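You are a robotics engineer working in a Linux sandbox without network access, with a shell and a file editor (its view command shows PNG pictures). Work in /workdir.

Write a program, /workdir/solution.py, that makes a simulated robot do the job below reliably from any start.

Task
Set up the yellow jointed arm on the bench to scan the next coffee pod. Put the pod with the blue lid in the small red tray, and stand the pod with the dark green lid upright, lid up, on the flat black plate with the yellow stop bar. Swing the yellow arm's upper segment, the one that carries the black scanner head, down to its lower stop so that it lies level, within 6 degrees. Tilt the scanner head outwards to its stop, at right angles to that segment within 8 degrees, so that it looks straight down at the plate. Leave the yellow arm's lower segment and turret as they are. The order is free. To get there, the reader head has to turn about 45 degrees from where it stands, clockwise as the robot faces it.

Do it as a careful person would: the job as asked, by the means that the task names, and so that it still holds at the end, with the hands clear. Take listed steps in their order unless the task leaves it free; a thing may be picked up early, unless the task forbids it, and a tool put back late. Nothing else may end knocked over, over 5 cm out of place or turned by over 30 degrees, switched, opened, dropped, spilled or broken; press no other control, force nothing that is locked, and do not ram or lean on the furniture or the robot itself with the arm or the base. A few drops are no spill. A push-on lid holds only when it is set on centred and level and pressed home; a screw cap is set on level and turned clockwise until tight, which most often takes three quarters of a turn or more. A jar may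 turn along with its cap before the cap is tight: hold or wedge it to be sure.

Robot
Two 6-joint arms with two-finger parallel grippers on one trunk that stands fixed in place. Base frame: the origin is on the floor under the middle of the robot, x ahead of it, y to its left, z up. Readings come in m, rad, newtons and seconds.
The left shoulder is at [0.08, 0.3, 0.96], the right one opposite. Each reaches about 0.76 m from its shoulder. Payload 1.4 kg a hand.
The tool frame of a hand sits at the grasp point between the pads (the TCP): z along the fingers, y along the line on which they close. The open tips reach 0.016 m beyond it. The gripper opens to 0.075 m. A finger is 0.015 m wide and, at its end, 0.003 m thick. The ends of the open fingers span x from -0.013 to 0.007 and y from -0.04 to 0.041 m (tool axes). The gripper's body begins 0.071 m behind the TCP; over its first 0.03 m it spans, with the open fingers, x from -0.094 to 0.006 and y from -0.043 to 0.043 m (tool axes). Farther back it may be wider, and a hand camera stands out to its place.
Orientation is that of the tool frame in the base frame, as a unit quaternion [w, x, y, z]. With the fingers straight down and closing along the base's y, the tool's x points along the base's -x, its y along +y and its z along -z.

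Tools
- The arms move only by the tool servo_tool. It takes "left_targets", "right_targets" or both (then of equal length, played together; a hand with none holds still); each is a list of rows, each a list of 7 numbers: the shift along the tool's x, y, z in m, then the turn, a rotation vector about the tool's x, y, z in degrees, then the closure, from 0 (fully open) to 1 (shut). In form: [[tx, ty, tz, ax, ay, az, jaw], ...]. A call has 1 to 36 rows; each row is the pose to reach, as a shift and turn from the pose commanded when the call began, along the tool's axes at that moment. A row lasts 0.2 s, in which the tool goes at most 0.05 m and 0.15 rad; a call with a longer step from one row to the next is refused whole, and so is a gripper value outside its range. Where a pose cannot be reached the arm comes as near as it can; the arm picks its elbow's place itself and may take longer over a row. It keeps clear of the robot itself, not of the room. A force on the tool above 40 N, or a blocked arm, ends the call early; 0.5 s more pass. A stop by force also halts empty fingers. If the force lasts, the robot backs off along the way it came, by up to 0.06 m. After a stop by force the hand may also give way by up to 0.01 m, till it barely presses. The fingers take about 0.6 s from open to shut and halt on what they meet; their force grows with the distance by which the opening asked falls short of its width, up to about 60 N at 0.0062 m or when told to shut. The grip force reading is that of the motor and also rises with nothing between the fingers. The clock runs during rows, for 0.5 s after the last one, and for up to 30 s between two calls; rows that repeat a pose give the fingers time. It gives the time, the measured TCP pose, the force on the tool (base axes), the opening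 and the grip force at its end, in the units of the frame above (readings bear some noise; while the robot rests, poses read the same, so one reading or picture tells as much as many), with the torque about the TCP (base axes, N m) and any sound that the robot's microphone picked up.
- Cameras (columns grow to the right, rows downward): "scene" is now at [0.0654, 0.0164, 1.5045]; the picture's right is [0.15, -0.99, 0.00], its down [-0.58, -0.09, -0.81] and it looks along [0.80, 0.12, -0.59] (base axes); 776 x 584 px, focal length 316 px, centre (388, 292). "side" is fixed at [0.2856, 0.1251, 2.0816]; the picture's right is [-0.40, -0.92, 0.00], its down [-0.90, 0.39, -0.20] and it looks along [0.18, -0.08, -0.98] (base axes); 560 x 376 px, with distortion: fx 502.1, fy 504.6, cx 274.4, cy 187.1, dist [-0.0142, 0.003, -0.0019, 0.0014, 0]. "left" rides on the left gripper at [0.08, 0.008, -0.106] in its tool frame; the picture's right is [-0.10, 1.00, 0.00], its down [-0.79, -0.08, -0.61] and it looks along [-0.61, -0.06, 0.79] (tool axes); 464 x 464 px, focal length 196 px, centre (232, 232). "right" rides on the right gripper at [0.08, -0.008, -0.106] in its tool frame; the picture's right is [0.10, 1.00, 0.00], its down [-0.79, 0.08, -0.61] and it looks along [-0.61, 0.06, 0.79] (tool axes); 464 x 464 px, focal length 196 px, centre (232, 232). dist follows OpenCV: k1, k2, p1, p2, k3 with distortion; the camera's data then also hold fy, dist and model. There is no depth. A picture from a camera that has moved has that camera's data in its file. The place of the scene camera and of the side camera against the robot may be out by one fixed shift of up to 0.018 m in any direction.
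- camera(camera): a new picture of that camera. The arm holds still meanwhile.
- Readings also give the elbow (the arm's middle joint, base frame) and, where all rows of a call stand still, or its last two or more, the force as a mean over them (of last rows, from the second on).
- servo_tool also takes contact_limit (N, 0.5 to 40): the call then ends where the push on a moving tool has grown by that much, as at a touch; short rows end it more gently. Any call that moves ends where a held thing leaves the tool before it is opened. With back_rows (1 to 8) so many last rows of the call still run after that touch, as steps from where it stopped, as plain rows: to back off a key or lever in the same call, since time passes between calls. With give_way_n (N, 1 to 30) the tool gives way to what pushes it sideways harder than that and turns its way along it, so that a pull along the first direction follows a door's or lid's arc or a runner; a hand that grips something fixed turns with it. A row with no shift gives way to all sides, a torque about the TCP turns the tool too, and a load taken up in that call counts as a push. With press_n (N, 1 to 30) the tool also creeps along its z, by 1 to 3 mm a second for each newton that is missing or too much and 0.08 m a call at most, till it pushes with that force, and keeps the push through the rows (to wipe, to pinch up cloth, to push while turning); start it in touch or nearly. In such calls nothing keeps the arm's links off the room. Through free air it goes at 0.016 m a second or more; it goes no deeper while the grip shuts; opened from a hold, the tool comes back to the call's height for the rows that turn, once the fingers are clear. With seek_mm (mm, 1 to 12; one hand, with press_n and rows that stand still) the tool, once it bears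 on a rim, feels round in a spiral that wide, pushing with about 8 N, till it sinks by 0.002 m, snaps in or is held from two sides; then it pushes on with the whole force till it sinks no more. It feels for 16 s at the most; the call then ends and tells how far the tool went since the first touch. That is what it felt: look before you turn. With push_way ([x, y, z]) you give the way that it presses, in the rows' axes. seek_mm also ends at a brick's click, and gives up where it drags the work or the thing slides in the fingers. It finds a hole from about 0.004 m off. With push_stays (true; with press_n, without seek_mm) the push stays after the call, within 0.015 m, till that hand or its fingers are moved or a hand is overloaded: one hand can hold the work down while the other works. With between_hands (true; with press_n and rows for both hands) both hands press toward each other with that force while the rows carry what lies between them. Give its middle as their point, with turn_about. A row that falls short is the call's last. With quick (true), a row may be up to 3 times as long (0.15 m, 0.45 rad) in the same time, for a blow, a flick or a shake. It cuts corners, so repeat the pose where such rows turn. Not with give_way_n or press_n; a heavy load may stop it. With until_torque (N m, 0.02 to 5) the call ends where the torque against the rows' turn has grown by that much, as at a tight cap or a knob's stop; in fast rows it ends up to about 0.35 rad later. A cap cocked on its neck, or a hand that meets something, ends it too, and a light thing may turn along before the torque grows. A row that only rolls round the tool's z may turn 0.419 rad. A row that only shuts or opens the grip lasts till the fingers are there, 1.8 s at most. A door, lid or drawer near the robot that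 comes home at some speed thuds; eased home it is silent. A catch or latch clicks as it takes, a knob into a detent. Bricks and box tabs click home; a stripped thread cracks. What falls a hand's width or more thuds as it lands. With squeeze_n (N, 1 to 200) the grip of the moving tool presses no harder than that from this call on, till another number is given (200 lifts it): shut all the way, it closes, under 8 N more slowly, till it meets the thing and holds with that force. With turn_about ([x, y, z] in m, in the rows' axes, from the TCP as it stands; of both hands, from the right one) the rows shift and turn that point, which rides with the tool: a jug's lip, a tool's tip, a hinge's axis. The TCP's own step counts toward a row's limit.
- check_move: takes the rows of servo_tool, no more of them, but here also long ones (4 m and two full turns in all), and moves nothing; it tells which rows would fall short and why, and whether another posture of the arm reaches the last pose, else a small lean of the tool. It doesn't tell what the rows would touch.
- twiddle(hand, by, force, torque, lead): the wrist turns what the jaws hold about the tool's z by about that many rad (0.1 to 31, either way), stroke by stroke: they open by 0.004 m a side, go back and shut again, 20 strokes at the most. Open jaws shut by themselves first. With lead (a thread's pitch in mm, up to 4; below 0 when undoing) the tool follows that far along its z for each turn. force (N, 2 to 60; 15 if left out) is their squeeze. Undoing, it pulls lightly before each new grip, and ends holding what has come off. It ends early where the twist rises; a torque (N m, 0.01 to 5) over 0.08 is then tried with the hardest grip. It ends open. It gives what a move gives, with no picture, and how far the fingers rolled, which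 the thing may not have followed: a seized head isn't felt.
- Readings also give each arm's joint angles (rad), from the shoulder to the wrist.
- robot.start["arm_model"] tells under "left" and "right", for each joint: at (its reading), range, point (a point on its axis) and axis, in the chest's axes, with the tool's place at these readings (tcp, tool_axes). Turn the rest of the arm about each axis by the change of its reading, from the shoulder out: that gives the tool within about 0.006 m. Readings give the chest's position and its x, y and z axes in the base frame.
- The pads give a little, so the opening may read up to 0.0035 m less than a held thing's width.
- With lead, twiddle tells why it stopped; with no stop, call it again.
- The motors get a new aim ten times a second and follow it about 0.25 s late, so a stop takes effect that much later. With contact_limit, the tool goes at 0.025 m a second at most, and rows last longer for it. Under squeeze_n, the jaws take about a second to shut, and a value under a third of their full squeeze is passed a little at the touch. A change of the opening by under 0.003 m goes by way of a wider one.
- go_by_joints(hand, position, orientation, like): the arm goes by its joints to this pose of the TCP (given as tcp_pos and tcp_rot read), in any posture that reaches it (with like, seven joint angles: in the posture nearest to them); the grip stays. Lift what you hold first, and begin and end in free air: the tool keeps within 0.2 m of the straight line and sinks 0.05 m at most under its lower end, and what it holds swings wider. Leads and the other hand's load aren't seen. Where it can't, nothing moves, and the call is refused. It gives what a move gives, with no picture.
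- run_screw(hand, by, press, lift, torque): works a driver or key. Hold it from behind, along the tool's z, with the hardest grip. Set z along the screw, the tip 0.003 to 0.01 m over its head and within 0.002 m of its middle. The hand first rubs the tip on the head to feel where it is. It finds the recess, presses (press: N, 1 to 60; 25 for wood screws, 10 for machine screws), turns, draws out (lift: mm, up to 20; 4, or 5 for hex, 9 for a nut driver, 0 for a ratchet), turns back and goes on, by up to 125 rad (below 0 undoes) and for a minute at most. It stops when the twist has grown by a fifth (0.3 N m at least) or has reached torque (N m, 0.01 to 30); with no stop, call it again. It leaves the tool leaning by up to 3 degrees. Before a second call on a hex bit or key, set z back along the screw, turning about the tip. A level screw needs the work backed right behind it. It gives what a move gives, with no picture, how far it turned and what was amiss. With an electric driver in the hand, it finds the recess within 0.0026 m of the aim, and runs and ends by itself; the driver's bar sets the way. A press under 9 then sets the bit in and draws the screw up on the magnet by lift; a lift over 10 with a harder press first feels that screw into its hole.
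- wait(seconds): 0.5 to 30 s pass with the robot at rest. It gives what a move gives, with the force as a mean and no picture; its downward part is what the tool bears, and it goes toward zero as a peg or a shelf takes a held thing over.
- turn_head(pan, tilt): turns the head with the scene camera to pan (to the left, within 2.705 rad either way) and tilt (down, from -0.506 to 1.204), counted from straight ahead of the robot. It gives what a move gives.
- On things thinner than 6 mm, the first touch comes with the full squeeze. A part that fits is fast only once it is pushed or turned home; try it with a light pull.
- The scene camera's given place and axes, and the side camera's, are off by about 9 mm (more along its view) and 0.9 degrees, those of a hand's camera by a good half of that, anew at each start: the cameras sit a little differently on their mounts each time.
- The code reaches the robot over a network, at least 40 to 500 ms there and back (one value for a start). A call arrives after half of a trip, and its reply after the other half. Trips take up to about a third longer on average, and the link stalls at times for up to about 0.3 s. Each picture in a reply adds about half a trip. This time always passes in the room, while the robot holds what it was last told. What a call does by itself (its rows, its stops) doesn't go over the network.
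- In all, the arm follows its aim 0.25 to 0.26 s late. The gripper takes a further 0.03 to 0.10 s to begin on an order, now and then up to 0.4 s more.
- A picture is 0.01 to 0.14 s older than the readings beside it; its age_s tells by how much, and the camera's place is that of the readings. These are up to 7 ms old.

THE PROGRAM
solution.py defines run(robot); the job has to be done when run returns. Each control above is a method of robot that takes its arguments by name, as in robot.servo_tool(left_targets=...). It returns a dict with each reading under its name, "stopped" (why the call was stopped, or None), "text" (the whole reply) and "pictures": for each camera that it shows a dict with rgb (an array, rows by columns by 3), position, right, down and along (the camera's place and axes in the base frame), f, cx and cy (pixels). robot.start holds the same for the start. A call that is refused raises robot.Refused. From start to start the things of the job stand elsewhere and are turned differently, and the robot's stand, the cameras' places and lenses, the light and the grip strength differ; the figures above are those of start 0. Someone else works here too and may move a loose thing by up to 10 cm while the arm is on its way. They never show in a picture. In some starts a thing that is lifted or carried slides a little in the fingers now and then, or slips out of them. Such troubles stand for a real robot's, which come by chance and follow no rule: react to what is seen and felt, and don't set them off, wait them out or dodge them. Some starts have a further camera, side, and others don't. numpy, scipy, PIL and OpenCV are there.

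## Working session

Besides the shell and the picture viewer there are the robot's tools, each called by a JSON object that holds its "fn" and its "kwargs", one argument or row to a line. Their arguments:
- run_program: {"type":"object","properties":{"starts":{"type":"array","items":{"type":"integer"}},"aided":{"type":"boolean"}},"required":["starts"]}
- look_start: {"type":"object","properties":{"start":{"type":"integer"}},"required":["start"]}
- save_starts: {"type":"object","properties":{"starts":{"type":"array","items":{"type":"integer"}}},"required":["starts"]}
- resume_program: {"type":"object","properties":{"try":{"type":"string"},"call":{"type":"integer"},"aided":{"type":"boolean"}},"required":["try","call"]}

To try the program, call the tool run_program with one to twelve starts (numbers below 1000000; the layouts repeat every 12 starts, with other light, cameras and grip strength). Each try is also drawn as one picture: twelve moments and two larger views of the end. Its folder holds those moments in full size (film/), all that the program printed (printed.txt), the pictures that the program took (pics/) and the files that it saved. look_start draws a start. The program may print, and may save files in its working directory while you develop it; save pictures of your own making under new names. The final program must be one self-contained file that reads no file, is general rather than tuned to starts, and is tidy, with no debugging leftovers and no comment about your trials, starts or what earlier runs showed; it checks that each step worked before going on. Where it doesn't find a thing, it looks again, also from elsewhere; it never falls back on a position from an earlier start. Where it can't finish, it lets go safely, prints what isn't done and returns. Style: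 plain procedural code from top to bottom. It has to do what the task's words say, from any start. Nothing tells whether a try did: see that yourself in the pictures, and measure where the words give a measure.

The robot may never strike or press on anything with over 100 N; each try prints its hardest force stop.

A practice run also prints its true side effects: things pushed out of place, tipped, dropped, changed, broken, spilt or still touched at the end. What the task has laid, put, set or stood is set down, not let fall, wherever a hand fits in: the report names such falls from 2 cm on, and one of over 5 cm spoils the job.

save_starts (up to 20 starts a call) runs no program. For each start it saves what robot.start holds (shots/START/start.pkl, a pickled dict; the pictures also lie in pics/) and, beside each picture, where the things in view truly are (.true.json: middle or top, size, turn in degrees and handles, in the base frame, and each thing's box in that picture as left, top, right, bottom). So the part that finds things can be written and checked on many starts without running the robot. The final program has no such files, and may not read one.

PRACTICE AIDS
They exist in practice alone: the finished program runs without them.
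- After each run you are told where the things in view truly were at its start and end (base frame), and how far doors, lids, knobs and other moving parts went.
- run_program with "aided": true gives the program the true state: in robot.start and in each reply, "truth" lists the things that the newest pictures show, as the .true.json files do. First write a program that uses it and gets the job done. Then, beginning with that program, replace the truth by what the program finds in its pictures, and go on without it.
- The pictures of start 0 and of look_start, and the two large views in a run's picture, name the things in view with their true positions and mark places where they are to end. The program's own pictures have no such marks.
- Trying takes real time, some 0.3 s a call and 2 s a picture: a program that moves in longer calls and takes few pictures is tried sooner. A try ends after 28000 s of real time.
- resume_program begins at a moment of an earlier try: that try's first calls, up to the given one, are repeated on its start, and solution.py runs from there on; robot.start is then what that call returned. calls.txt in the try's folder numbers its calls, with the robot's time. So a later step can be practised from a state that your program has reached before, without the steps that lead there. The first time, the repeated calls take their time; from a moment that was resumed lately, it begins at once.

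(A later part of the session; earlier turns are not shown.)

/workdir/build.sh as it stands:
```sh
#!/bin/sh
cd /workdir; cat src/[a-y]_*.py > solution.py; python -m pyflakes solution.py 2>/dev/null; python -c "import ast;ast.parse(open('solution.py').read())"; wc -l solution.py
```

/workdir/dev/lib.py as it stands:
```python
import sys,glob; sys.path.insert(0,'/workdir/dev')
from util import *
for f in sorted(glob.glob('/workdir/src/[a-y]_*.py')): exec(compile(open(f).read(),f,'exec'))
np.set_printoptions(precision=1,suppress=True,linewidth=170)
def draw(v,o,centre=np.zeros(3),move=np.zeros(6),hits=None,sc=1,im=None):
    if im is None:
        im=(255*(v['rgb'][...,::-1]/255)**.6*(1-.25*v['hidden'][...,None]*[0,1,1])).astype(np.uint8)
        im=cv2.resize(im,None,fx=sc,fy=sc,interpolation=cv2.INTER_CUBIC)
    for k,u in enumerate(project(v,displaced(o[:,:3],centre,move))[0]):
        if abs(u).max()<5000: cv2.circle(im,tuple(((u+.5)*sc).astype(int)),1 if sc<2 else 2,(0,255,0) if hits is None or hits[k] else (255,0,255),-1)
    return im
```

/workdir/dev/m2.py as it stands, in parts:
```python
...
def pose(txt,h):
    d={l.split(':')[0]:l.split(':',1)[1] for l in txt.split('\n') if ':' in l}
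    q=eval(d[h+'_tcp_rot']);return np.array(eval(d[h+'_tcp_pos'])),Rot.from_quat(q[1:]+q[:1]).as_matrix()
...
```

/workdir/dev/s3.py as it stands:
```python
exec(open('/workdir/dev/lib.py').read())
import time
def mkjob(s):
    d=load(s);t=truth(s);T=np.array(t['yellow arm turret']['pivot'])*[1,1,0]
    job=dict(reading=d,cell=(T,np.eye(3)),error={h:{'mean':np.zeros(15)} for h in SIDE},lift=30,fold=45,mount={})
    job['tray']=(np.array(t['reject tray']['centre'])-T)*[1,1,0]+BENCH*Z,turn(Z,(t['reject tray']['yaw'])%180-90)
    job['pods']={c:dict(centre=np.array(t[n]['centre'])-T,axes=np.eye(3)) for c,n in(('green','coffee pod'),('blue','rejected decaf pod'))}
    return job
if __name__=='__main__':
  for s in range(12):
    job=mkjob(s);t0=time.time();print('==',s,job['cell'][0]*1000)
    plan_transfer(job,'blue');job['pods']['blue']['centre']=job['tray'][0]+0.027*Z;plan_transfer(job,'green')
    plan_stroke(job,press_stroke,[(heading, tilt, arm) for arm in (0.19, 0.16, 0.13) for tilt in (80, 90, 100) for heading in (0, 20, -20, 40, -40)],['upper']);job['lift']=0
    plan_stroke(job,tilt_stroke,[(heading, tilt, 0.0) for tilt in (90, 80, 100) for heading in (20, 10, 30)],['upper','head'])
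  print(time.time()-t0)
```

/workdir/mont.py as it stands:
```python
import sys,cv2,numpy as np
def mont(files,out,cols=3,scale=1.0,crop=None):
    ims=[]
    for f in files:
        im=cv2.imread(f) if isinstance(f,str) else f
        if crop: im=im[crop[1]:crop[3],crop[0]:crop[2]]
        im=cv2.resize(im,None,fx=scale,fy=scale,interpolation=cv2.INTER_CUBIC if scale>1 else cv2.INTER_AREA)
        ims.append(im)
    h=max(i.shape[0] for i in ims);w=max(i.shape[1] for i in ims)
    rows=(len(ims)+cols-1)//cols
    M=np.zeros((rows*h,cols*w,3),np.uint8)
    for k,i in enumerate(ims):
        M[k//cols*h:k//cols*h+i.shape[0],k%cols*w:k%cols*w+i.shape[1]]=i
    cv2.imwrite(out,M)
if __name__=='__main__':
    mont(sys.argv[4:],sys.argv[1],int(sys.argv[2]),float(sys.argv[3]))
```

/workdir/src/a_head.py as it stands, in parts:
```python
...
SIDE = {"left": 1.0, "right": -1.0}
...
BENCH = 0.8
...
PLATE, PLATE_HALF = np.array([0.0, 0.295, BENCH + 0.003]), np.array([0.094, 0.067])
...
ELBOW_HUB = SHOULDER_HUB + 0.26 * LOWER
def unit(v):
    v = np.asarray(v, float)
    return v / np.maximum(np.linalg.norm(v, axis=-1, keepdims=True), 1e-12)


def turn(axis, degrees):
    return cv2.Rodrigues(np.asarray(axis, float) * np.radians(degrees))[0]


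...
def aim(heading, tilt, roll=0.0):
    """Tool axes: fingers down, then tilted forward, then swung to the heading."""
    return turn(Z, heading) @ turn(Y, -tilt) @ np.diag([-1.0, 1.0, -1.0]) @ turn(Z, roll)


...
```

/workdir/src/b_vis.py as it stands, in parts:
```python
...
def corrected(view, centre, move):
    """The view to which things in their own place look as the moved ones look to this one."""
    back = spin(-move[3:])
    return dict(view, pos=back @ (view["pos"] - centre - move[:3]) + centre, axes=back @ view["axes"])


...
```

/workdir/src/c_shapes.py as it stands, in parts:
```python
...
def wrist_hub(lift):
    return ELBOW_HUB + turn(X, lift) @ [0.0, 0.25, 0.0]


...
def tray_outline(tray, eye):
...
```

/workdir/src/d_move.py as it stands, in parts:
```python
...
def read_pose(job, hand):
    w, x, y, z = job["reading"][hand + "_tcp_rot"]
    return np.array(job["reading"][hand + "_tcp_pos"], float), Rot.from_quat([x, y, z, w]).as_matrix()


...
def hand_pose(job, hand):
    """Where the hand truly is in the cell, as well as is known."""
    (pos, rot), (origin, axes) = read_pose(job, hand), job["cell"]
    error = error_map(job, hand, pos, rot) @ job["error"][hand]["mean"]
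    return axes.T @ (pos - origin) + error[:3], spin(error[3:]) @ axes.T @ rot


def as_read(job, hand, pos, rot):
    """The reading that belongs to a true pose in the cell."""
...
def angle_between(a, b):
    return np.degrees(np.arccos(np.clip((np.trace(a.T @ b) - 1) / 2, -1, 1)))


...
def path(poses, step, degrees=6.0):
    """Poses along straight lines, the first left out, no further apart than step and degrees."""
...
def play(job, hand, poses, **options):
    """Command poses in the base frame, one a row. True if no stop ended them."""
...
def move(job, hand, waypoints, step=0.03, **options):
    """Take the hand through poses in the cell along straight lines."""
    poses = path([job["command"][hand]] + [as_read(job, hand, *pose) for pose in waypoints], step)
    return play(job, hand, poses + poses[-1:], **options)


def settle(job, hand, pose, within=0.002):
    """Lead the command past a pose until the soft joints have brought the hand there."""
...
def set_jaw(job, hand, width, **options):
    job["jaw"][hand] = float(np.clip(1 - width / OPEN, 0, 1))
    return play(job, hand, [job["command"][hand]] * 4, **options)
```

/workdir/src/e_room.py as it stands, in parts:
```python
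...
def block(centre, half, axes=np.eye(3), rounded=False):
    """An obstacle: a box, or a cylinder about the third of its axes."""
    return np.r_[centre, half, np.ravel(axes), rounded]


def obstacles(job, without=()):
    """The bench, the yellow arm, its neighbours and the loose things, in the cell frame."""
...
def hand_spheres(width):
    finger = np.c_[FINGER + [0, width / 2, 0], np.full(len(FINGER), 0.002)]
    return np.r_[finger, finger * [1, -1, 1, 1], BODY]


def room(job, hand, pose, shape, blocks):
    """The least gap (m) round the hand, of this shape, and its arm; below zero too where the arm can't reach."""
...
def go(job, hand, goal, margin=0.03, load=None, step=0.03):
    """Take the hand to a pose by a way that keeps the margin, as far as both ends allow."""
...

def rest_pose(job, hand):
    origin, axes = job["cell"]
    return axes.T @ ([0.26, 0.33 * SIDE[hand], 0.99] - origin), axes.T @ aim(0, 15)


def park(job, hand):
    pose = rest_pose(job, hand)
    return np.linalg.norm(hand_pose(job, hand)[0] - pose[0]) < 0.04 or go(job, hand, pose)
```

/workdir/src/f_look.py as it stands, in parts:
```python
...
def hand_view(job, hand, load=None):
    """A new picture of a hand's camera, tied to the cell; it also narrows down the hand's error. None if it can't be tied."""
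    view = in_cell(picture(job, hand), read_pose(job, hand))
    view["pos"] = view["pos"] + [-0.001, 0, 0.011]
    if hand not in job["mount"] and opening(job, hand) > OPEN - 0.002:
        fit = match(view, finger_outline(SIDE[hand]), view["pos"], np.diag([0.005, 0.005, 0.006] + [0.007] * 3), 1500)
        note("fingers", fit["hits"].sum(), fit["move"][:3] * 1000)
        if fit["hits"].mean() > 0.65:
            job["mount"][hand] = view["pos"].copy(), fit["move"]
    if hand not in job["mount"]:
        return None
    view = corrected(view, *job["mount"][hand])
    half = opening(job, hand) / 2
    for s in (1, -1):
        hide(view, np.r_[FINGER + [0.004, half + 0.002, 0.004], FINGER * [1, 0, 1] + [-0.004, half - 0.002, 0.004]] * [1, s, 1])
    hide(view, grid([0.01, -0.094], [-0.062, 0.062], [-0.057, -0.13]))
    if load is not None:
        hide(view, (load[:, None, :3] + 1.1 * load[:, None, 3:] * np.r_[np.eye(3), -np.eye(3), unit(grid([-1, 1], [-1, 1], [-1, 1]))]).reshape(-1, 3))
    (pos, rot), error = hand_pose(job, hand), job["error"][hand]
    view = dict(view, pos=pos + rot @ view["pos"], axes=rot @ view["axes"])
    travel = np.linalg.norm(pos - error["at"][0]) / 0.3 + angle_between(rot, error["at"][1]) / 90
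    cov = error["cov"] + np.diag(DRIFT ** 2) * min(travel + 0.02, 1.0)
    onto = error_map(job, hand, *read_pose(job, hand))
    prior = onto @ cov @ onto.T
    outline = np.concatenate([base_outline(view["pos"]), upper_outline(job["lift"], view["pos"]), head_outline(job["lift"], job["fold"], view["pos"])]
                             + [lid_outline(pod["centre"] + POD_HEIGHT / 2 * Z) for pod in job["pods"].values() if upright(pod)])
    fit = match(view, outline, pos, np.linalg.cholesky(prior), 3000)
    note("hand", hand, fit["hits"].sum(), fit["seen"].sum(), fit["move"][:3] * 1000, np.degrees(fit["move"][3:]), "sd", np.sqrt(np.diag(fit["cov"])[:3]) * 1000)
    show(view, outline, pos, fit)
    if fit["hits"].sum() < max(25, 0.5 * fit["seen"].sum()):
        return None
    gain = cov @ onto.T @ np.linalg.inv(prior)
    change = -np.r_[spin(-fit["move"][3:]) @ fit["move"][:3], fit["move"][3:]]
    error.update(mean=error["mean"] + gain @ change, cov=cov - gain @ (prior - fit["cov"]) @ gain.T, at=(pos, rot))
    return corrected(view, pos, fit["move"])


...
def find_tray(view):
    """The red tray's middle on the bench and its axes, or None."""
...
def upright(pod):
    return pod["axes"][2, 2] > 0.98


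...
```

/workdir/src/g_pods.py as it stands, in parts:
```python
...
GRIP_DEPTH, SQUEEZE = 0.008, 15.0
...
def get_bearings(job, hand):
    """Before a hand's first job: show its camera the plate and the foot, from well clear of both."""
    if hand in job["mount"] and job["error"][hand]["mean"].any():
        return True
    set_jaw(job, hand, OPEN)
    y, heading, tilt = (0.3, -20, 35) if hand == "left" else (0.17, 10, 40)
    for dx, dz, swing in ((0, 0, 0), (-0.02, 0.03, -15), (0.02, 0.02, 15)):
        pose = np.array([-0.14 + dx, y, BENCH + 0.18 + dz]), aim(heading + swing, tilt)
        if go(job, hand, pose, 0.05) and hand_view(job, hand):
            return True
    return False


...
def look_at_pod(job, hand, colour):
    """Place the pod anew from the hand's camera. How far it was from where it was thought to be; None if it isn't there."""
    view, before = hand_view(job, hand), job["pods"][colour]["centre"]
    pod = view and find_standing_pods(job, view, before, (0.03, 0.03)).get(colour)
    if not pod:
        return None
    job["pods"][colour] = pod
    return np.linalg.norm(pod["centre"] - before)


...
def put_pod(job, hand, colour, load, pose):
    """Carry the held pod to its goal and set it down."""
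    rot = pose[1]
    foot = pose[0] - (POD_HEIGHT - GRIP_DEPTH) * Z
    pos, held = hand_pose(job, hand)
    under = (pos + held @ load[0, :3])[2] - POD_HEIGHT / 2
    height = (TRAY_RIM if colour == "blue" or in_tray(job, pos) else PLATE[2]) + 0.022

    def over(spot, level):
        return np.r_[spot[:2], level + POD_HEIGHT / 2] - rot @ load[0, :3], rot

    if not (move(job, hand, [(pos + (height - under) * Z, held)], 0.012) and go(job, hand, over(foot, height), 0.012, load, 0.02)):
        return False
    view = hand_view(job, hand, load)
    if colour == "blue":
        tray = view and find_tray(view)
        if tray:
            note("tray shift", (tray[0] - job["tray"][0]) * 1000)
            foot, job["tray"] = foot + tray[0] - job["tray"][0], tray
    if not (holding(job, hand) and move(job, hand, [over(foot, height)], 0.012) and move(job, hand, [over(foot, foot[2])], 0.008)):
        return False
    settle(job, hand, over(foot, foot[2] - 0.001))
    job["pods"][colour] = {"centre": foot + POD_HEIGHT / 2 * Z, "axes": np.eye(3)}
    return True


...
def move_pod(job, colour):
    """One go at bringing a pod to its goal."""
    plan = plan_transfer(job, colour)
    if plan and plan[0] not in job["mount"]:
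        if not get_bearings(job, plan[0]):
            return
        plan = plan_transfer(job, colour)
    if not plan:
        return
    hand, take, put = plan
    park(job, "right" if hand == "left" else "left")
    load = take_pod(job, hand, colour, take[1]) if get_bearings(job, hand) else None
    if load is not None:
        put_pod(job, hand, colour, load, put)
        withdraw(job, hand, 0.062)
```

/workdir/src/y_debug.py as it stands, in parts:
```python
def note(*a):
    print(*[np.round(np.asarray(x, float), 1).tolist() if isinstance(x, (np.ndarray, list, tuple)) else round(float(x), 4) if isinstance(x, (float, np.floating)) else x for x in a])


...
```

View /workdir/runs/004_start3/film.png

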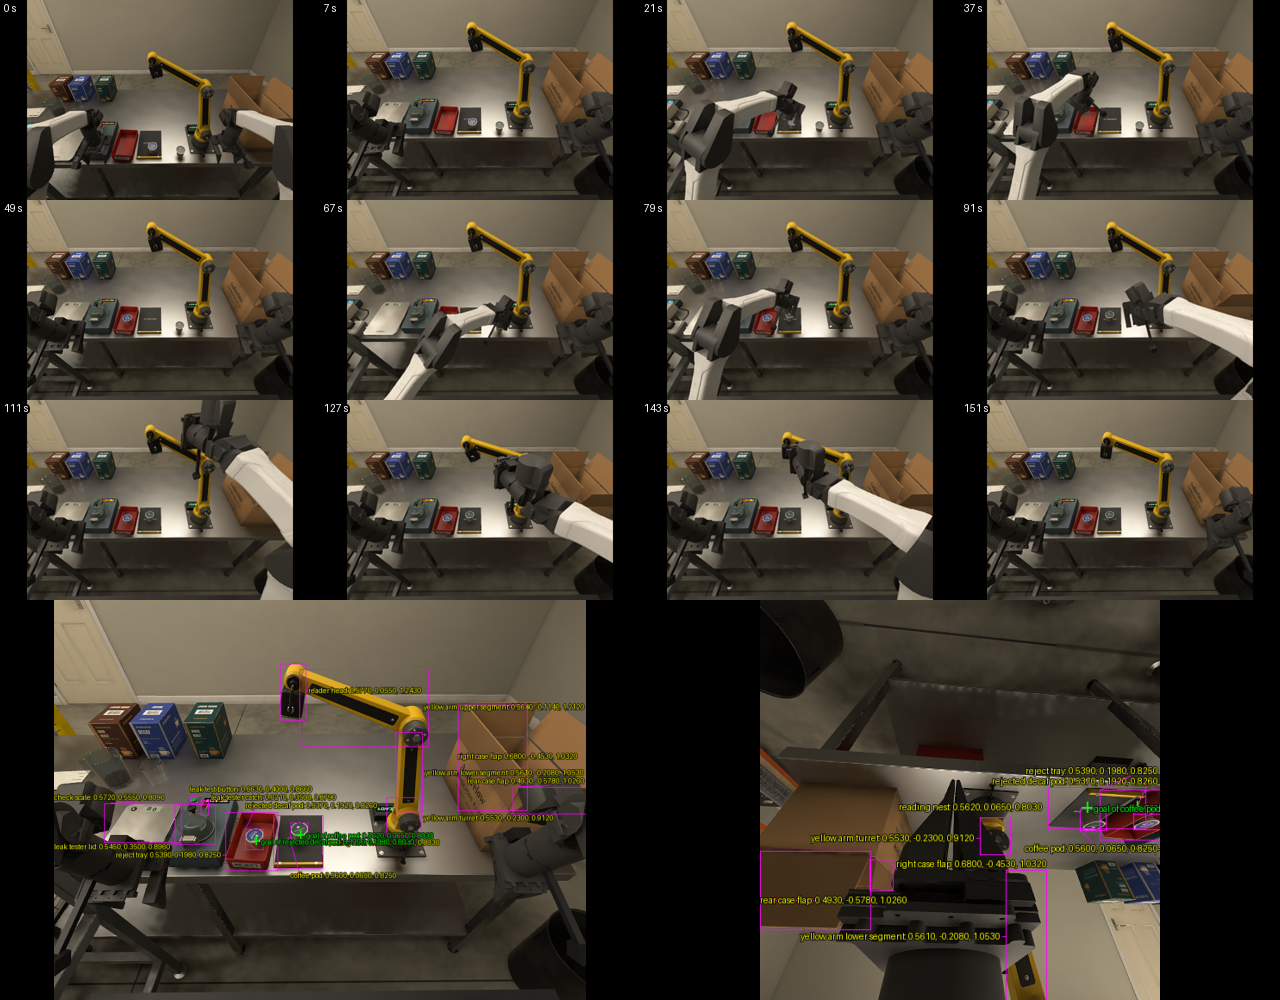

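```bash
cd /workdir; head -100 runs/004_start3/printed.txt | cut -c1-130; cat runs/004_start3/calls.txt | sed -n 48,84p | cut -c1-110
```

```text
play left 8 [2.8, -0.5, 1.2] 0.075 None
play right 8 [2.5, 0.5, 1.7] 0.075 None
cell 126 127
scene 126 127 [7.5, 3.5, 10.2]
tray 48 48
arm 30.5 0.85 44.5 0.73
lid [-71.3, 125.5, 845.2] 0.79 24 -0.02 0.04
lid [-50.8, 275.5, 847.9] 0.63 24 0.16 0.03
plan blue left 30 -30 60 0 17.0 16.9474
play left 4 [2.4, -0.2, 1.6] 0.075 None
go left [-140.0, 300.0, 980.0] tries 0 lack 0.0 ends [109.0, 77.0]
play left 12 [0.5, 0.7, 0.4] 0.075 None
fingers 61 [2.8, 1.6, 5.8]
hand left 119 124 [12.3, -3.9, 5.3] [-0.8, -3.9, -2.8] sd [1.2, 1.3, 1.3]
plan blue left 30 -30 60 0 17.0 16.9474
go left [-85.4, 295.5, 929.9] tries 0 lack 0.0 ends [80.0, 69.0]
play left 4 [-5.5, 1.8, -0.1] 0.075 None
hand left 111 119 [0.1, 0.7, -0.0] [-0.1, 0.0, 0.2] sd [0.6, 0.7, 0.7]
lid [-51.6, 276.0, 848.8] 0.87 24 0.36 0.1
go left [-68.9, 286.0, 890.8] tries 0 lack 0.0 ends [68.0, 29.0]
play left 3 [-4.7, 2.4, -0.8] 0.075 None
hand left 106 113 [0.1, -0.3, -0.1] [-0.0, -0.1, 0.0] sd [0.4, 0.4, 0.5]
lid [-51.6, 276.0, 848.8] 0.87 24 0.38 0.11
play left 4 [-4.9, 2.0, -0.7] 0.075 None
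settle [-3.4, 1.3, 2.9]
play left 5 [3.9, -2.5, 0.9] 0.075 None
play left 2 [-0.4, -1.0, 1.8] 0.075 None
settle [0.4, -0.8, 1.0]
play left 4 [-1.3, 1.0, 0.7] 0.048 None
play left 8 [3.0, -2.2, -0.8] 0.048 None
go left [-21.4, 428.4, 909.3] tries 0 lack 0.0 ends [59.0, 37.0]
play left 17 [-5.2, 3.0, -1.6] 0.048 None
hand left 15 15 [-1.5, 7.2, 0.4] [1.0, 0.3, -0.0] sd [6.9, 3.0, 6.6]
play left 2 [-5.4, 1.8, -2.4] 0.048 None
play left 10 [-0.6, -0.3, 1.5] 0.048 None
play left 2 [-2.0, 1.3, 1.1] 0.048 None
settle [-0.2, -0.7, 0.0]
play left 4 [-5.1, 1.3, -0.2] 0.062 None
play left 6 [0.6, 0.3, -2.2] 0.062 None
play left 4 [-1.3, 0.8, -2.2] 0.075 None
go left [-286.3, 566.7, 990.0] tries 0 lack 0.0 ends [18.0, 127.0]
play left 12 [1.7, -0.8, 2.2] 0.075 None
scene 126 127 [7.5, 3.5, 10.2]
tray 48 48
arm 30.5 0.85 44.5 0.73
lid [-23.4, 421.0, 850.0] 0.87 24 0.29 0.14
lid [-71.3, 125.5, 845.2] 0.79 24 -0.02 0.04
plan green left 35 -30 -20 0 17.0 17.0
go left [-106.0, 145.5, 927.2] tries 0 lack 0.0 ends [129.0, 61.0]
play left 17 [-4.4, 5.2, -1.6] 0.075 None
hand left 70 74 [-2.3, -3.1, 0.1] [-0.6, -0.3, -0.3] sd [0.8, 1.0, 0.9]
lid [-72.6, 126.2, 846.2] 0.89 24 -0.03 0.28
go left [-90.0, 136.2, 888.2] tries 0 lack 0.0 ends [60.0, 29.0]
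play left 3 [-1.6, 1.3, 1.5] 0.075 None
hand left 62 67 [0.4, 0.1, 0.6] [-0.1, 0.0, 0.0] sd [0.8, 0.7, 0.6]
lid [-72.6, 126.2, 846.0] 0.89 24 -0.04 0.26
play left 4 [-3.6, 3.9, 0.6] 0.075 None
play left 2 [-3.7, 3.4, 0.4] 0.075 None
settle [-0.6, 1.0, 0.1]
play left 4 [-0.1, -0.9, 1.7] 0.075 None
play left 2 [0.7, 0.2, 1.8] 0.075 None
settle [0.4, -0.7, 0.3]
play left 4 [-5.2, 5.1, -0.7] 0.048 None
play left 4 [0.2, -0.3, -2.1] 0.048 None
go left [-0.4, 295.3, 859.5] tries 1 lack 0.0 ends [4.0, 21.0]
play left 12 [-3.5, 1.2, 0.4] 0.048 None
hand left 50 50 [1.9, 2.7, 1.3] [0.9, 0.6, 0.2] sd [0.3, 0.4, 0.5]
play left 2 [-6.5, 2.6, -0.8] 0.048 None
play left 4 [-0.3, -0.3, 0.9] 0.048 None
play left 2 [-3.1, 1.9, 0.6] 0.048 None
settle [-0.2, -0.4, -0.7]
play left 4 [-1.0, 0.3, 1.4] 0.062 None
play left 6 [4.8, -2.3, -0.5] 0.062 None
play left 4 [4.6, -1.8, -0.4] 0.075 None
go left [-286.3, 566.7, 990.0] tries 7 lack 0.0 ends [19.0, 125.0]
play left 16 [3.2, -1.1, 3.0] 0.075 None
scene 126 127 [7.6, 3.5, 10.3]
tray 48 48
arm 30.4 0.85 44.5 0.73
lid [-23.5, 421.0, 850.0] 0.86 24 0.29 0.15
lid [-0.3, 294.3, 847.9] 0.83 24 -0.04 0.13
stroke ('right', (20, 80, 0.13)) 0.0164
play right 4 [0.2, -0.2, 0.7] 0.075 None
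go right [-140.0, 170.0, 980.0] tries 0 lack 0.0 ends [108.0, 91.0]
play right 12 [-2.5, -4.2, -3.2] 0.075 None
fingers 60 [1.9, -3.7, 4.3]
hand right 142 150 [12.2, 13.0, 4.7] [2.1, -1.5, -0.1] sd [0.9, 1.3, 1.0]
stroke ('right', (20, 80, 0.13)) 0.0193
play right 4 [-1.2, -2.6, -0.7] 0.0008 None
go right [-75.0, 106.2, 1289.5] tries 0 lack 0.0 ends [100.0, 50.0]
play right 13 [-6.9, -1.1, -7.7] 0.0008 None
hand right 64 76 [2.0, -3.7, 3.8] [-0.8, -0.1, -1.4] sd [2.5, 1.3, 1.6]
play right 7 [-5.9, -0.9, -5.6] 0.0008 None
play right 2 [3.3, 3.0, 5.3] 0.0008 None
settle [0.1, -0.0, 1.4]
play right 4 [6.1, 1.7, 6.5] 0.0008 None
press [4.7, -7.7, -1.2]
play right 3 [4.5, -0.3, 6.1] 0.0006 None
press [4.7, -14.6, 10.9]
play right 3 [4.1, -1.7, 7.0] 0.0006 None
48 88.1 s servo_tool
49 91.2 s servo_tool
50 91.3 s camera
51 98.5 s servo_tool
52 101.8 s servo_tool
53 101.9 s camera
54 104.6 s servo_tool
55 105.7 s servo_tool
56 107.1 s servo_tool
57 108.4 s servo_tool
58 109.6 s servo_tool
59 110.9 s servo_tool
60 112.1 s servo_tool
61 113.4 s servo_tool
62 116.6 s servo_tool
63 120.5 s servo_tool
64 120.6 s camera
65 123.2 s servo_tool
66 126.8 s servo_tool
67 127.0 s camera
68 129.9 s servo_tool
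69 131.1 s servo_tool
70 132.4 s servo_tool
71 133.4 s servo_tool
72 134.5 s servo_tool
73 134.6 s camera
74 137.1 s servo_tool
75 138.6 s servo_tool
76 140.0 s servo_tool
77 141.4 s servo_tool
78 142.9 s servo_tool
79 144.3 s servo_tool
80 147.2 s servo_tool
81 151.2 s servo_tool
82 151.3 s camera
```

```bash
cd /workdir; cat > src/h_arm.py <<'E'


# ---- The yellow arm. Both joints are pushed with shut fingers. The turret turns easily away from the robot,
# so the fingers slant and drift to bear a little the other way, where its stop holds it.

def press_stroke(job, heading, tilt, arm):
    """Poses that lay the fingers' straight edge on the upper segment, arm metres from the elbow, and take it down."""
    def touch(share, gap=0.0):
        rot = aim(heading, tilt + share * (80 - tilt))
        along = turn(X, job["lift"] - share * (job["lift"] + 6))
        return ELBOW_HUB + along @ [0.002 - 0.005 * share, arm, 0.019 + gap] - rot @ [0.007, 0, -0.006], rot

    return [touch(0, 0.022)] + [touch(share) for share in np.linspace(0, 1, 7)]


def tilt_stroke(job, heading, tilt):
    """Poses that bring the finger tips up behind the head's inner corner and swing it out."""
    rot, upper = aim(heading, tilt), turn(X, job["lift"])

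    def touch(share, offset=np.zeros(3)):
        corner = turn(X, share * (job["fold"] + 12) - job["fold"]) @ [0.004 - 0.005 * share, -0.0205, -0.072]
        return wrist_hub(job["lift"]) + upper @ (corner + [0, -0.003, 0.009] + offset) - rot @ [-0.015, 0, 0.013], rot

    return [touch(0, [0, -0.02, -0.014]), touch(0, [0, -0.016, 0])] + [touch(share) for share in np.linspace(0, 1, 7)]


def drawn_back(pose, by=0.08):
    return pose[0] - by * unit(pose[1][:, 2] * [1, 1, 0]), pose[1]


def plan_stroke(job, stroke_at, choices, touched):
    """The hand and the choice, earlier ones preferred, that leave room along the stroke; or None."""
    blocks, shape, best, plan = obstacles(job, touched), hand_spheres(0.0), 0.004, None
    for hand in SIDE:
        for rank, choice in enumerate(choices):
            stroke = stroke_at(job, *choice)
            gap = min(room(job, hand, pose, shape, blocks) for pose in [drawn_back(stroke[0])] + stroke)
            score = min(gap, 0.03) * (1 - 0.5 * rank / len(choices)) * (1.1 if hand in job["mount"] else 1)
            if score > best:
                best, plan = score, (hand, choice)
    note("stroke", str(plan), best)
    return plan


def line_up(job, stroke_at, choices, touched):
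    """Bring a shut hand to face the stroke's start and look there. The hand and its stroke, or None."""
    for _ in range(3):
        plan = plan_stroke(job, stroke_at, choices, touched)
        if not plan:
            return None
        hand, stroke = plan[0], stroke_at(job, *plan[1])
        park(job, other(hand))
        if hand in job["mount"]:
            set_jaw(job, hand, 0.0, squeeze_n=SQUEEZE)
            return (hand, stroke) if go(job, hand, drawn_back(stroke[0]), 0.04) and hand_view(job, hand)["tied"] else None
        get_bearings(job, hand)
    return None


def push(job, hand, stroke):
    """Follow a stroke against friction up to a stop near its end. The wrist is soft, so the command
    runs ahead of the hand by as much as the hand has lagged."""
    poses = path(stroke, 0.001)
    points = np.array([pos for pos, _ in poses])
    lengths = np.r_[0, np.cumsum(np.linalg.norm(np.diff(points, axis=0), axis=1))]
    done, stalls = 0.0, 0
    for _ in range(30):
        goal = as_read(job, hand, *poses[min(np.searchsorted(lengths, done + 0.012), len(poses) - 1)])
        (pos, rot), (led_pos, led_rot) = read_pose(job, hand), job["command"][hand]
        rows = path([(led_pos, led_rot), (goal[0] + led_pos - pos, goal[1] @ rot.T @ led_rot)], 0.006)
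        if np.linalg.norm(led_pos - pos) > 0.1 or not play(job, hand, rows):
            return
        misses = np.linalg.norm(points - hand_pose(job, hand)[0], axis=1)
        reached = lengths[np.argmin(misses)]
        note("push", reached * 1000, lengths[-1] * 1000, "off", (hand_pose(job, hand)[0] - points[np.argmin(misses)]) * 1000,
             "lead", (job["command"][hand][0] - read_pose(job, hand)[0]) * 1000, angle_between(job["command"][hand][1], read_pose(job, hand)[1]), angle_between(goal[1], read_pose(job, hand)[1]))
        stalls = stalls + 1 if reached < done + 0.002 and reached > lengths[-1] - 0.025 else 0
        if stalls == 2 or reached > lengths[-1] - 0.002 or misses.min() > 0.02:
            return
        done = max(done, reached)


def lower_segment(job):
    choices = [(heading, tilt, arm) for arm in (0.18, 0.15, 0.12) for heading, tilt in ((20, 80), (0, 80), (30, 90), (10, 90), (35, 100))]
    lined = line_up(job, press_stroke, choices, ["upper"])
    if not lined:
        return
    hand, stroke = lined
    if move(job, hand, stroke[:1], 0.015) and settle(job, hand, stroke[0], 0.004):
        push(job, hand, stroke)
        job["lift"] = 0.0
    pos, rot = hand_pose(job, hand)
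    move(job, hand, [(pos + 0.03 * Z, rot), drawn_back((pos + 0.03 * Z, rot))], 0.015)


def tilt_head(job):
    choices = [(heading, tilt) for heading in (30, 20, 10) for tilt in (110, 100, 120)]
    lined = line_up(job, tilt_stroke, choices, ["upper", "head"])
    if not lined:
        return
    hand, stroke = lined
    if (settle(job, hand, drawn_back(stroke[0]), 0.004) and move(job, hand, stroke[:1], 0.012)
            and move(job, hand, stroke[1:2], 0.008) and settle(job, hand, stroke[1])):
        hand_view(job, hand)
        push(job, hand, stroke[1:])
        job["fold"] = 0.0
    pos, rot = hand_pose(job, hand)
    clear = pos - 0.015 * Y - 0.008 * Z, rot
    move(job, hand, [clear, drawn_back(clear)], 0.012)
E
python - <<'E'
s=open('src/f_look.py').read()
s=s.replace('''it also narrows down the hand's error. None if it can't be tied."""''','''where that works ("tied"), it also narrows down the hand's error."""''')
s=s.replace('''    if hand not in job["mount"]:
        return None
    view = corrected(view, *job["mount"][hand])
''','''    view = corrected(view, *job["mount"].get(hand, (Z, np.zeros(6))))
''')
s=s.replace('''if upright(pod)])
''','''if upright(pod)]
                             + ([tray_outline(job["tray"], view["pos"])] if job["tray"] else []))
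''')
s=s.replace('''    if fit["hits"].sum() < max(25, 0.5 * fit["seen"].sum()):
        return None
''','''    if hand not in job["mount"] or fit["hits"].sum() < max(25, 0.5 * fit["seen"].sum()):
        return dict(view, tied=False)
''')
s=s.replace("    return corrected(view, pos, fit[\"move\"])\n","    return dict(corrected(view, pos, fit[\"move\"]), tied=True)\n")
open('src/f_look.py','w').write(s)
s=open('src/g_pods.py').read()
s=s.replace('and hand_view(job, hand):\n            return True','and hand_view(job, hand)["tied"]:\n            return True')
s=s.replace('pod = view and find_standing_pods','pod = view["tied"] and find_standing_pods').replace('tray = view and find_tray(view)','tray = find_tray(view)')
s=s.replace('park(job, "right" if hand == "left" else "left")','park(job, other(hand))')
s=s.replace('else PLATE[2]) + 0.022','else PLATE[2]) + 0.025')
s=s.replace('''    if not (move(job, hand, [(pos + (height - under) * Z, held)], 0.012) and go(job, hand, over(foot, height), 0.012, load, 0.02)):
''','''    lifted = pos + (height - under) * Z, held
    if not (move(job, hand, [lifted], 0.012) and settle(job, hand, lifted, 0.008) and go(job, hand, over(foot, height), 0.012, load, 0.02)):
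''')
open('src/g_pods.py','w').write(s)
s=open('src/e_room.py').read()
s=s.replace('''             "foot":''','''             "stop bar": [block([-0.092, PLATE[1], BENCH + 0.008], [0.007, 0.068, 0.008])],
             "foot":''')
s=s.replace('def rest_pose','''def other(hand):
    return "right" if hand == "left" else "left"


def rest_pose''')
open('src/e_room.py','w').write(s)
s=open('dev/s3.py').read()
s=s[:s.index("    plan_stroke(job,press")]+'''    plan_stroke(job,press_stroke,[(heading, tilt, arm) for arm in (0.18, 0.15, 0.12) for heading, tilt in ((20, 80), (0, 80), (30, 90), (10, 90), (35, 100))],['upper']);job['lift']=0
    plan_stroke(job,tilt_stroke,[(heading, tilt) for heading in (30, 20, 10) for tilt in (110, 100, 120)],['upper','head'])
'''
open('dev/s3.py','w').write(s)
E
./build.sh; python dev/s3.py | grep -v plan | paste - - - | cut -c1-200
```

```text
1013 solution.py
== 0 [ 510. -130.    0.]	stroke ('right', (10, 90, 0.12)) 0.0142	stroke ('right', (30, 110)) 0.03
== 1 [ 510. -130.    0.]	stroke ('right', (10, 90, 0.12)) 0.0142	stroke ('right', (30, 110)) 0.03
== 2 [ 560. -230.    0.]	stroke ('right', (10, 90, 0.12)) 0.0142	stroke ('right', (30, 110)) 0.03
== 3 [ 560. -230.    0.]	stroke ('right', (10, 90, 0.12)) 0.0142	stroke ('right', (30, 110)) 0.03
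== 4 [ 510. -180.    0.]	stroke ('right', (20, 80, 0.12)) 0.0167	stroke ('right', (30, 110)) 0.03
== 5 [ 560. -230.    0.]	stroke ('right', (10, 90, 0.12)) 0.0142	stroke ('right', (30, 110)) 0.03
== 6 [ 510. -180.    0.]	stroke ('right', (20, 80, 0.12)) 0.0167	stroke ('right', (30, 110)) 0.03
== 7 [ 610. -280.    0.]	stroke ('right', (10, 90, 0.12)) 0.0142	stroke ('right', (30, 110)) 0.03
== 8 [ 560. -230.    0.]	stroke ('right', (10, 90, 0.12)) 0.0142	stroke ('right', (30, 110)) 0.03
== 9 [ 510. -130.    0.]	stroke ('right', (10, 90, 0.12)) 0.0142	stroke ('right', (30, 110)) 0.03
== 10 [ 560. -180.    0.]	stroke ('right', (10, 90, 0.12)) 0.0142	stroke ('right', (30, 110)) 0.03
== 11 [ 460. -130.    0.]	stroke ('right', (20, 80, 0.12)) 0.0167	stroke ('right', (30, 110)) 0.03
```

{"fn": "resume_program", "kwargs": {
  "try": "004_start3",
  "call": 47
}}

```text
start 3: the program ran to its end; ended at 174 s after 54 calls; force stops 0; side effects: none; picture: runs/005_start3/film.png
truly, at the start (base frame, m): rejected decaf pod middle [0.509, 0.046, 0.825], turned 70.0 degrees; reject tray top [0.539, 0.198, 0.803], turned -94.0 degrees; coffee pod middle [0.488, -0.104, 0.822], turned -77.0 degrees; reading nest top [0.562, 0.065, 0.803], turned 90.0 degrees; yellow arm upper segment middle [0.556, -0.12, 1.224], turned to 30.0 degrees (shut 0.0, open 60.0); reader head middle [0.559, 0.024, 1.282], turned to 45.0 degrees (shut 0.0, open 45.0); leak tester lid middle [0.545, 0.35, 0.896], turned to -0.0 degrees (shut 0.0, open 105.0); yellow arm turret middle [0.553, -0.23, 0.912], turned to -0.0 degrees (shut 0.0, open -70.0); reject tray middle [0.539, 0.198, 0.825], turned -94.0 degrees; leak tester catch middle [0.621, 0.35, 0.879], turned to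 0.0 degrees (shut 0.0, open 90.0); yellow arm lower segment middle [0.56, -0.208, 1.053], turned to -0.0 degrees (shut 0.0, open -20.0); leak test button middle [0.663, 0.4, 0.866], slid to -0.0 (shut 0.0, open 0.004); check scale middle [0.572, 0.555, 0.809], turned 90.0 degrees; rear case flap middle [0.493, -0.578, 1.026], turned to 104.0 degrees (shut 0.0, open 150.0); right case flap middle [0.68, -0.453, 1.032], turned to 98.0 degrees (shut 0.0, open 150.0); shipping case middle [0.68, -0.578, 0.886], turned 90.0 degrees
truly, at the end (base frame, m): rejected decaf pod middle [0.537, 0.192, 0.826], turned 158.0 degrees; reject tray top [0.539, 0.198, 0.803], turned -94.0 degrees; coffee pod middle [0.56, 0.065, 0.825], turned -67.0 degrees; reading nest top [0.562, 0.065, 0.803], turned 90.0 degrees; yellow arm upper segment middle [0.556, -0.108, 1.186], turned to 0.7 degrees (shut 0.0, open 60.0); reader head middle [0.559, 0.076, 1.158], turned to -17.4 degrees (shut 0.0, open 45.0); leak tester lid middle [0.545, 0.35, 0.896], turned to -0.0 degrees (shut 0.0, open 105.0); yellow arm turret middle [0.553, -0.23, 0.912], turned to 0.0 degrees (shut 0.0, open -70.0); yellow arm lower segment middle [0.56, -0.207, 1.053], turned to 0.4 degrees (shut 0.0, open -20.0); rear case flap middle [0.493, -0.578, 1.026], turned to 104.0 degrees (shut 0.0, open 150.0); reject tray middle [0.539, 0.198, 0.825], turned -94.0 degrees; leak tester catch middle [0.621, 0.35, 0.879], turned to 0.0 degrees (shut 0.0, open 90.0); check scale middle [0.572, 0.555, 0.809], turned 90.0 degrees; right case flap middle [0.68, -0.453, 1.032], turned to 98.0 degrees (shut 0.0, open 150.0); leak test button middle [0.663, 0.4, 0.866], slid to -0.0 (shut 0.0, open 0.004)
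truly, parts that move: yellow arm upper segment turns from 0 (shut) to 60 (open) degrees: 30 at the start, -0 to 30 on the way, 0.7 at the end; reader head turns from 0 (shut) to 45 (open) degrees: 45 at the start, -17.4 to 45 on the way, -17.4 at the end; leak tester lid turns from 0 (shut) to 105 (open) degrees: -0 at the start, -0 to -0 on the way, -0 at the end; yellow arm turret turns from 0 (shut) to -70 (open) degrees: -0 at the start, -1.3 to -0 on the way, 0 at the end; leak tester catch turns from 0 (shut) to 90 (open) degrees: 0 at the start, 0 to 0 on the way, 0 at the end; yellow arm lower segment turns from 0 (shut) to -20 (open) degrees: -0 at the start, -0 to 0.4 on the way, 0.4 at the end; leak test button slides from 0 (shut) to 4 (open) mm: -0 at the start, -0 to -0 on the way, -0 at the end; rear case flap turns from 0 (shut) to 150 (open) degrees: 104 at the start, 104 to 104 on the way, 104 at the end
 -1.4, 7.0] 0.0006 None
push 89.4794 98.4115 off [1.1, 3.9, -0.1] lead [-28.8, 17.5, -87.9] 17.8871 2.171
play right 16 [3.5, 1.6, 3.7] 0.0008 None
go right [-292.1, -93.2, 990.0] tries 0 lack 0.0 ends [39.0, 116.0]
play right 15 [0.8, 1.5, 0.0] 0.0008 None
scene 125 127 [7.5, 5.7, 9.7]
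tray 48 48
arm 0.2 0.83 45.0 0.55
lid [-23.3, 421.0, 850.0] 0.87 24 0.29 0.14
lid [-0.2, 294.1, 847.9] 0.82 24 -0.04 0.13
stroke ('right', (30, 110)) 0.033
play right 4 [0.0, 0.7, 1.1] 0.0008 None
go right [-71.4, 163.3, 1126.8] tries 0 lack 0.0 ends [116.0, 46.0]
play right 18 [-2.9, -1.9, -0.3] 0.0008 None
hand right 49 60 [-0.3, 2.5, 1.2] [0.1, 0.3, 1.8] sd [0.9, 2.0, 1.4]
play right 2 [-4.3, -2.7, -0.6] 0.0008 None
settle [-0.3, 0.3, -1.4]
play right 8 [-0.4, -0.6, -0.6] 0.0008 None
play right 3 [-1.3, -0.8, -1.9] 0.0008 None
play right 2 [-1.0, -0.8, -2.1] 0.0008 None
settle [0.8, -0.3, -0.4]
hand right 14 30 [0.4, 0.1, -0.7] [0.0, -0.1, -0.5] sd [0.7, 2.5, 2.5]
play right 3 [-7.9, -7.2, -1.3] 0.0008 None
push 8.0 89.5927 off [-1.8, -0.2, 2.6] lead [0.9, 6.2, 0.5] 0.8885 0.804
play right 3 [-5.8, -7.1, 1.0] 0.0006 None
push 9.0 89.5927 off [4.0, 0.3, 1.9] lead [-3.4, 15.1, -6.0] 2.6857 2.286
play right 3 [-1.8, -4.8, -0.2] 0.0006 None
push 10.0 89.5927 off [4.4, -0.2, 1.7] lead [-8.1, 24.1, -13.2] 5.1183 2.638
play right 3 [-4.8, -7.6, 0.5] 0.0004 None
push 11.0 89.5927 off [4.1, 0.1, 1.1] lead [-12.6, 32.3, -20.6] 7.3497 2.3204
play right 3 [0.4, -6.0, 1.4] 0.0004 None
push 19.7816 89.5927 off [4.0, -1.9, -1.1] lead [-16.8, 36.3, -22.6] 8.4679 1.126
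play right 3 [0.7, -6.6, 1.3] 0.0004 None
push 33.17 89.5927 off [2.8, -0.8, -1.4] lead [-19.7, 36.3, -20.6] 8.5553 0.7783
play right 3 [0.8, -6.7, 2.1] 0.0004 None
push 49.4274 89.5927 off [0.5, -0.6, -0.5] lead [-20.1, 33.8, -17.8] 7.3977 1.4309
play right 3 [-1.5, -6.3, 0.4] 0.0006 None
push 66.6411 89.5927 off [-3.4, -0.9, -2.4] lead [-16.4, 30.4, -13.5] 5.9548 1.4858
play right 3 [-4.1, -8.8, -0.6] 0.0006 None
push 81.9422 89.5927 off [-2.0, 0.0, -1.9] lead [-14.3, 27.5, -11.3] 5.5727 0.4051
play right 2 [-3.4, -7.8, -1.8] 0.0006 None
push 89.5927 89.5927 off [-1.6, 2.9, -0.6] lead [-12.6, 24.7, -10.6] 5.1418 0.5183
play right 12 [3.5, 2.7, -0.9] 0.0008 None
go right [-292.1, -93.2, 990.0] tries 0 lack 0.0 ends [33.0, 115.0]
play right 18 [-2.4, 1.5, -1.6] 0.0008 None
scene 125 127 [7.5, 6.6, 9.5]
tray 48 48
arm 0.8 0.84 -7.5 0.31
lid [-23.2, 421.0, 850.0] 0.87 24 0.29 0.14
lid [-0.1, 294.1, 847.9] 0.81 24 -0.04 0.13
```

```bash
cd /workdir; grep -E "^(push|hand|stroke)" runs/005_start3/printed.txt | head -22; ls runs/005_start3 runs/005_start3/film runs/005_start3/pics | tr '\n' ' '; python - <<'E'
import sys; sys.path.insert(0,'dev')
from util import *
f=sorted(glob.glob('runs/005_start3/pics/*scene.png'))
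a=[cv2.resize(cv2.imread(x)[100:290,300:590],None,fx=1.6,fy=1.6,interpolation=cv2.INTER_CUBIC) for x in f[-3:]]
mont(a+sorted(glob.glob('runs/005_start3/fit*.jpg'))[-3:],'v/a.png',3)
E
```

```text
stroke ('right', (20, 80, 0.12)) 0.0167
hand right 186 198 [12.3, 13.5, 5.3] [2.2, -1.3, -0.1] sd [0.8, 1.1, 0.9]
stroke ('right', (20, 80, 0.12)) 0.0161
hand right 58 76 [0.0, -3.3, 3.4] [-1.0, -0.2, -2.1] sd [2.6, 1.1, 1.3]
push 15.0 98.4115 off [3.1, -2.9, -1.5] lead [-3.6, 0.3, 5.4] 1.2705 0.7916
push 17.0 98.4115 off [1.1, -0.9, -0.1] lead [-4.9, 7.5, -3.6] 1.2889 1.9021
push 17.0 98.4115 off [0.7, 0.1, -0.5] lead [-6.0, 14.8, -13.7] 3.4639 2.464
push 18.0 98.4115 off [0.5, 0.5, -0.1] lead [-6.9, 21.3, -23.5] 5.7496 2.3486
push 19.0 98.4115 off [0.4, 0.7, 0.1] lead [-7.8, 27.6, -33.4] 7.7746 2.0352
push 21.9925 98.4115 off [0.7, 0.9, 1.0] lead [-9.0, 32.6, -42.4] 9.3319 1.5599
push 36.8793 98.4115 off [1.6, 1.0, 0.6] lead [-10.5, 30.6, -41.3] 8.9248 0.4815
push 51.7661 98.4115 off [2.6, 0.9, 0.7] lead [-12.9, 28.9, -40.2] 8.595 0.85
push 58.7133 98.4115 off [2.6, 1.3, -0.1] lead [-15.7, 29.6, -45.8] 9.6087 1.1409
push 65.6605 98.4115 off [2.6, 1.9, 0.0] lead [-18.5, 29.6, -51.5] 10.9591 1.4005
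push 73.6002 98.4115 off [3.3, 1.6, -0.2] lead [-21.9, 29.1, -56.2] 12.1723 1.3472
push 84.5172 98.4115 off [1.8, 3.7, 0.4] lead [-23.7, 25.8, -58.6] 12.4926 1.0214
push 87.4945 98.4115 off [1.7, 3.9, 0.3] lead [-25.7, 23.0, -68.8] 14.0115 1.9541
push 88.487 98.4115 off [1.5, 3.8, 0.2] lead [-27.5, 20.4, -79.0] 15.8549 2.0255
push 89.4794 98.4115 off [1.1, 3.9, -0.1] lead [-28.8, 17.5, -87.9] 17.8871 2.171
stroke ('right', (30, 110)) 0.033
hand right 49 60 [-0.3, 2.5, 1.2] [0.1, 0.3, 1.8] sd [0.9, 2.0, 1.4]
hand right 14 30 [0.4, 0.1, -0.7] [0.0, -0.1, -0.5] sd [0.7, 2.5, 2.5]
runs/005_start3: calls.txt film film.png fit01.jpg fit02.jpg fit03.jpg fit04.jpg pics printed.txt solution.py  runs/005_start3/film: 00_0s.png 01_18s.png 02_37s.png 03_49s.png 04_67s.png 05_85s.png 06_90s.png 07_104s.png 08_123s.png 09_139s.png 10_156s.png 11_174s.png  runs/005_start3/pics: 062_scene.json 062_scene.png 067_scene.json 067_scene.png 068_scene.json 068_scene.png 072_right.json 072_right.png 076_right.json 076_right.png 103_scene.json 103_scene.png 106_right.json 106_right.png 112_right.json 112_right.png 127_scene.json 127_scene.png 
```

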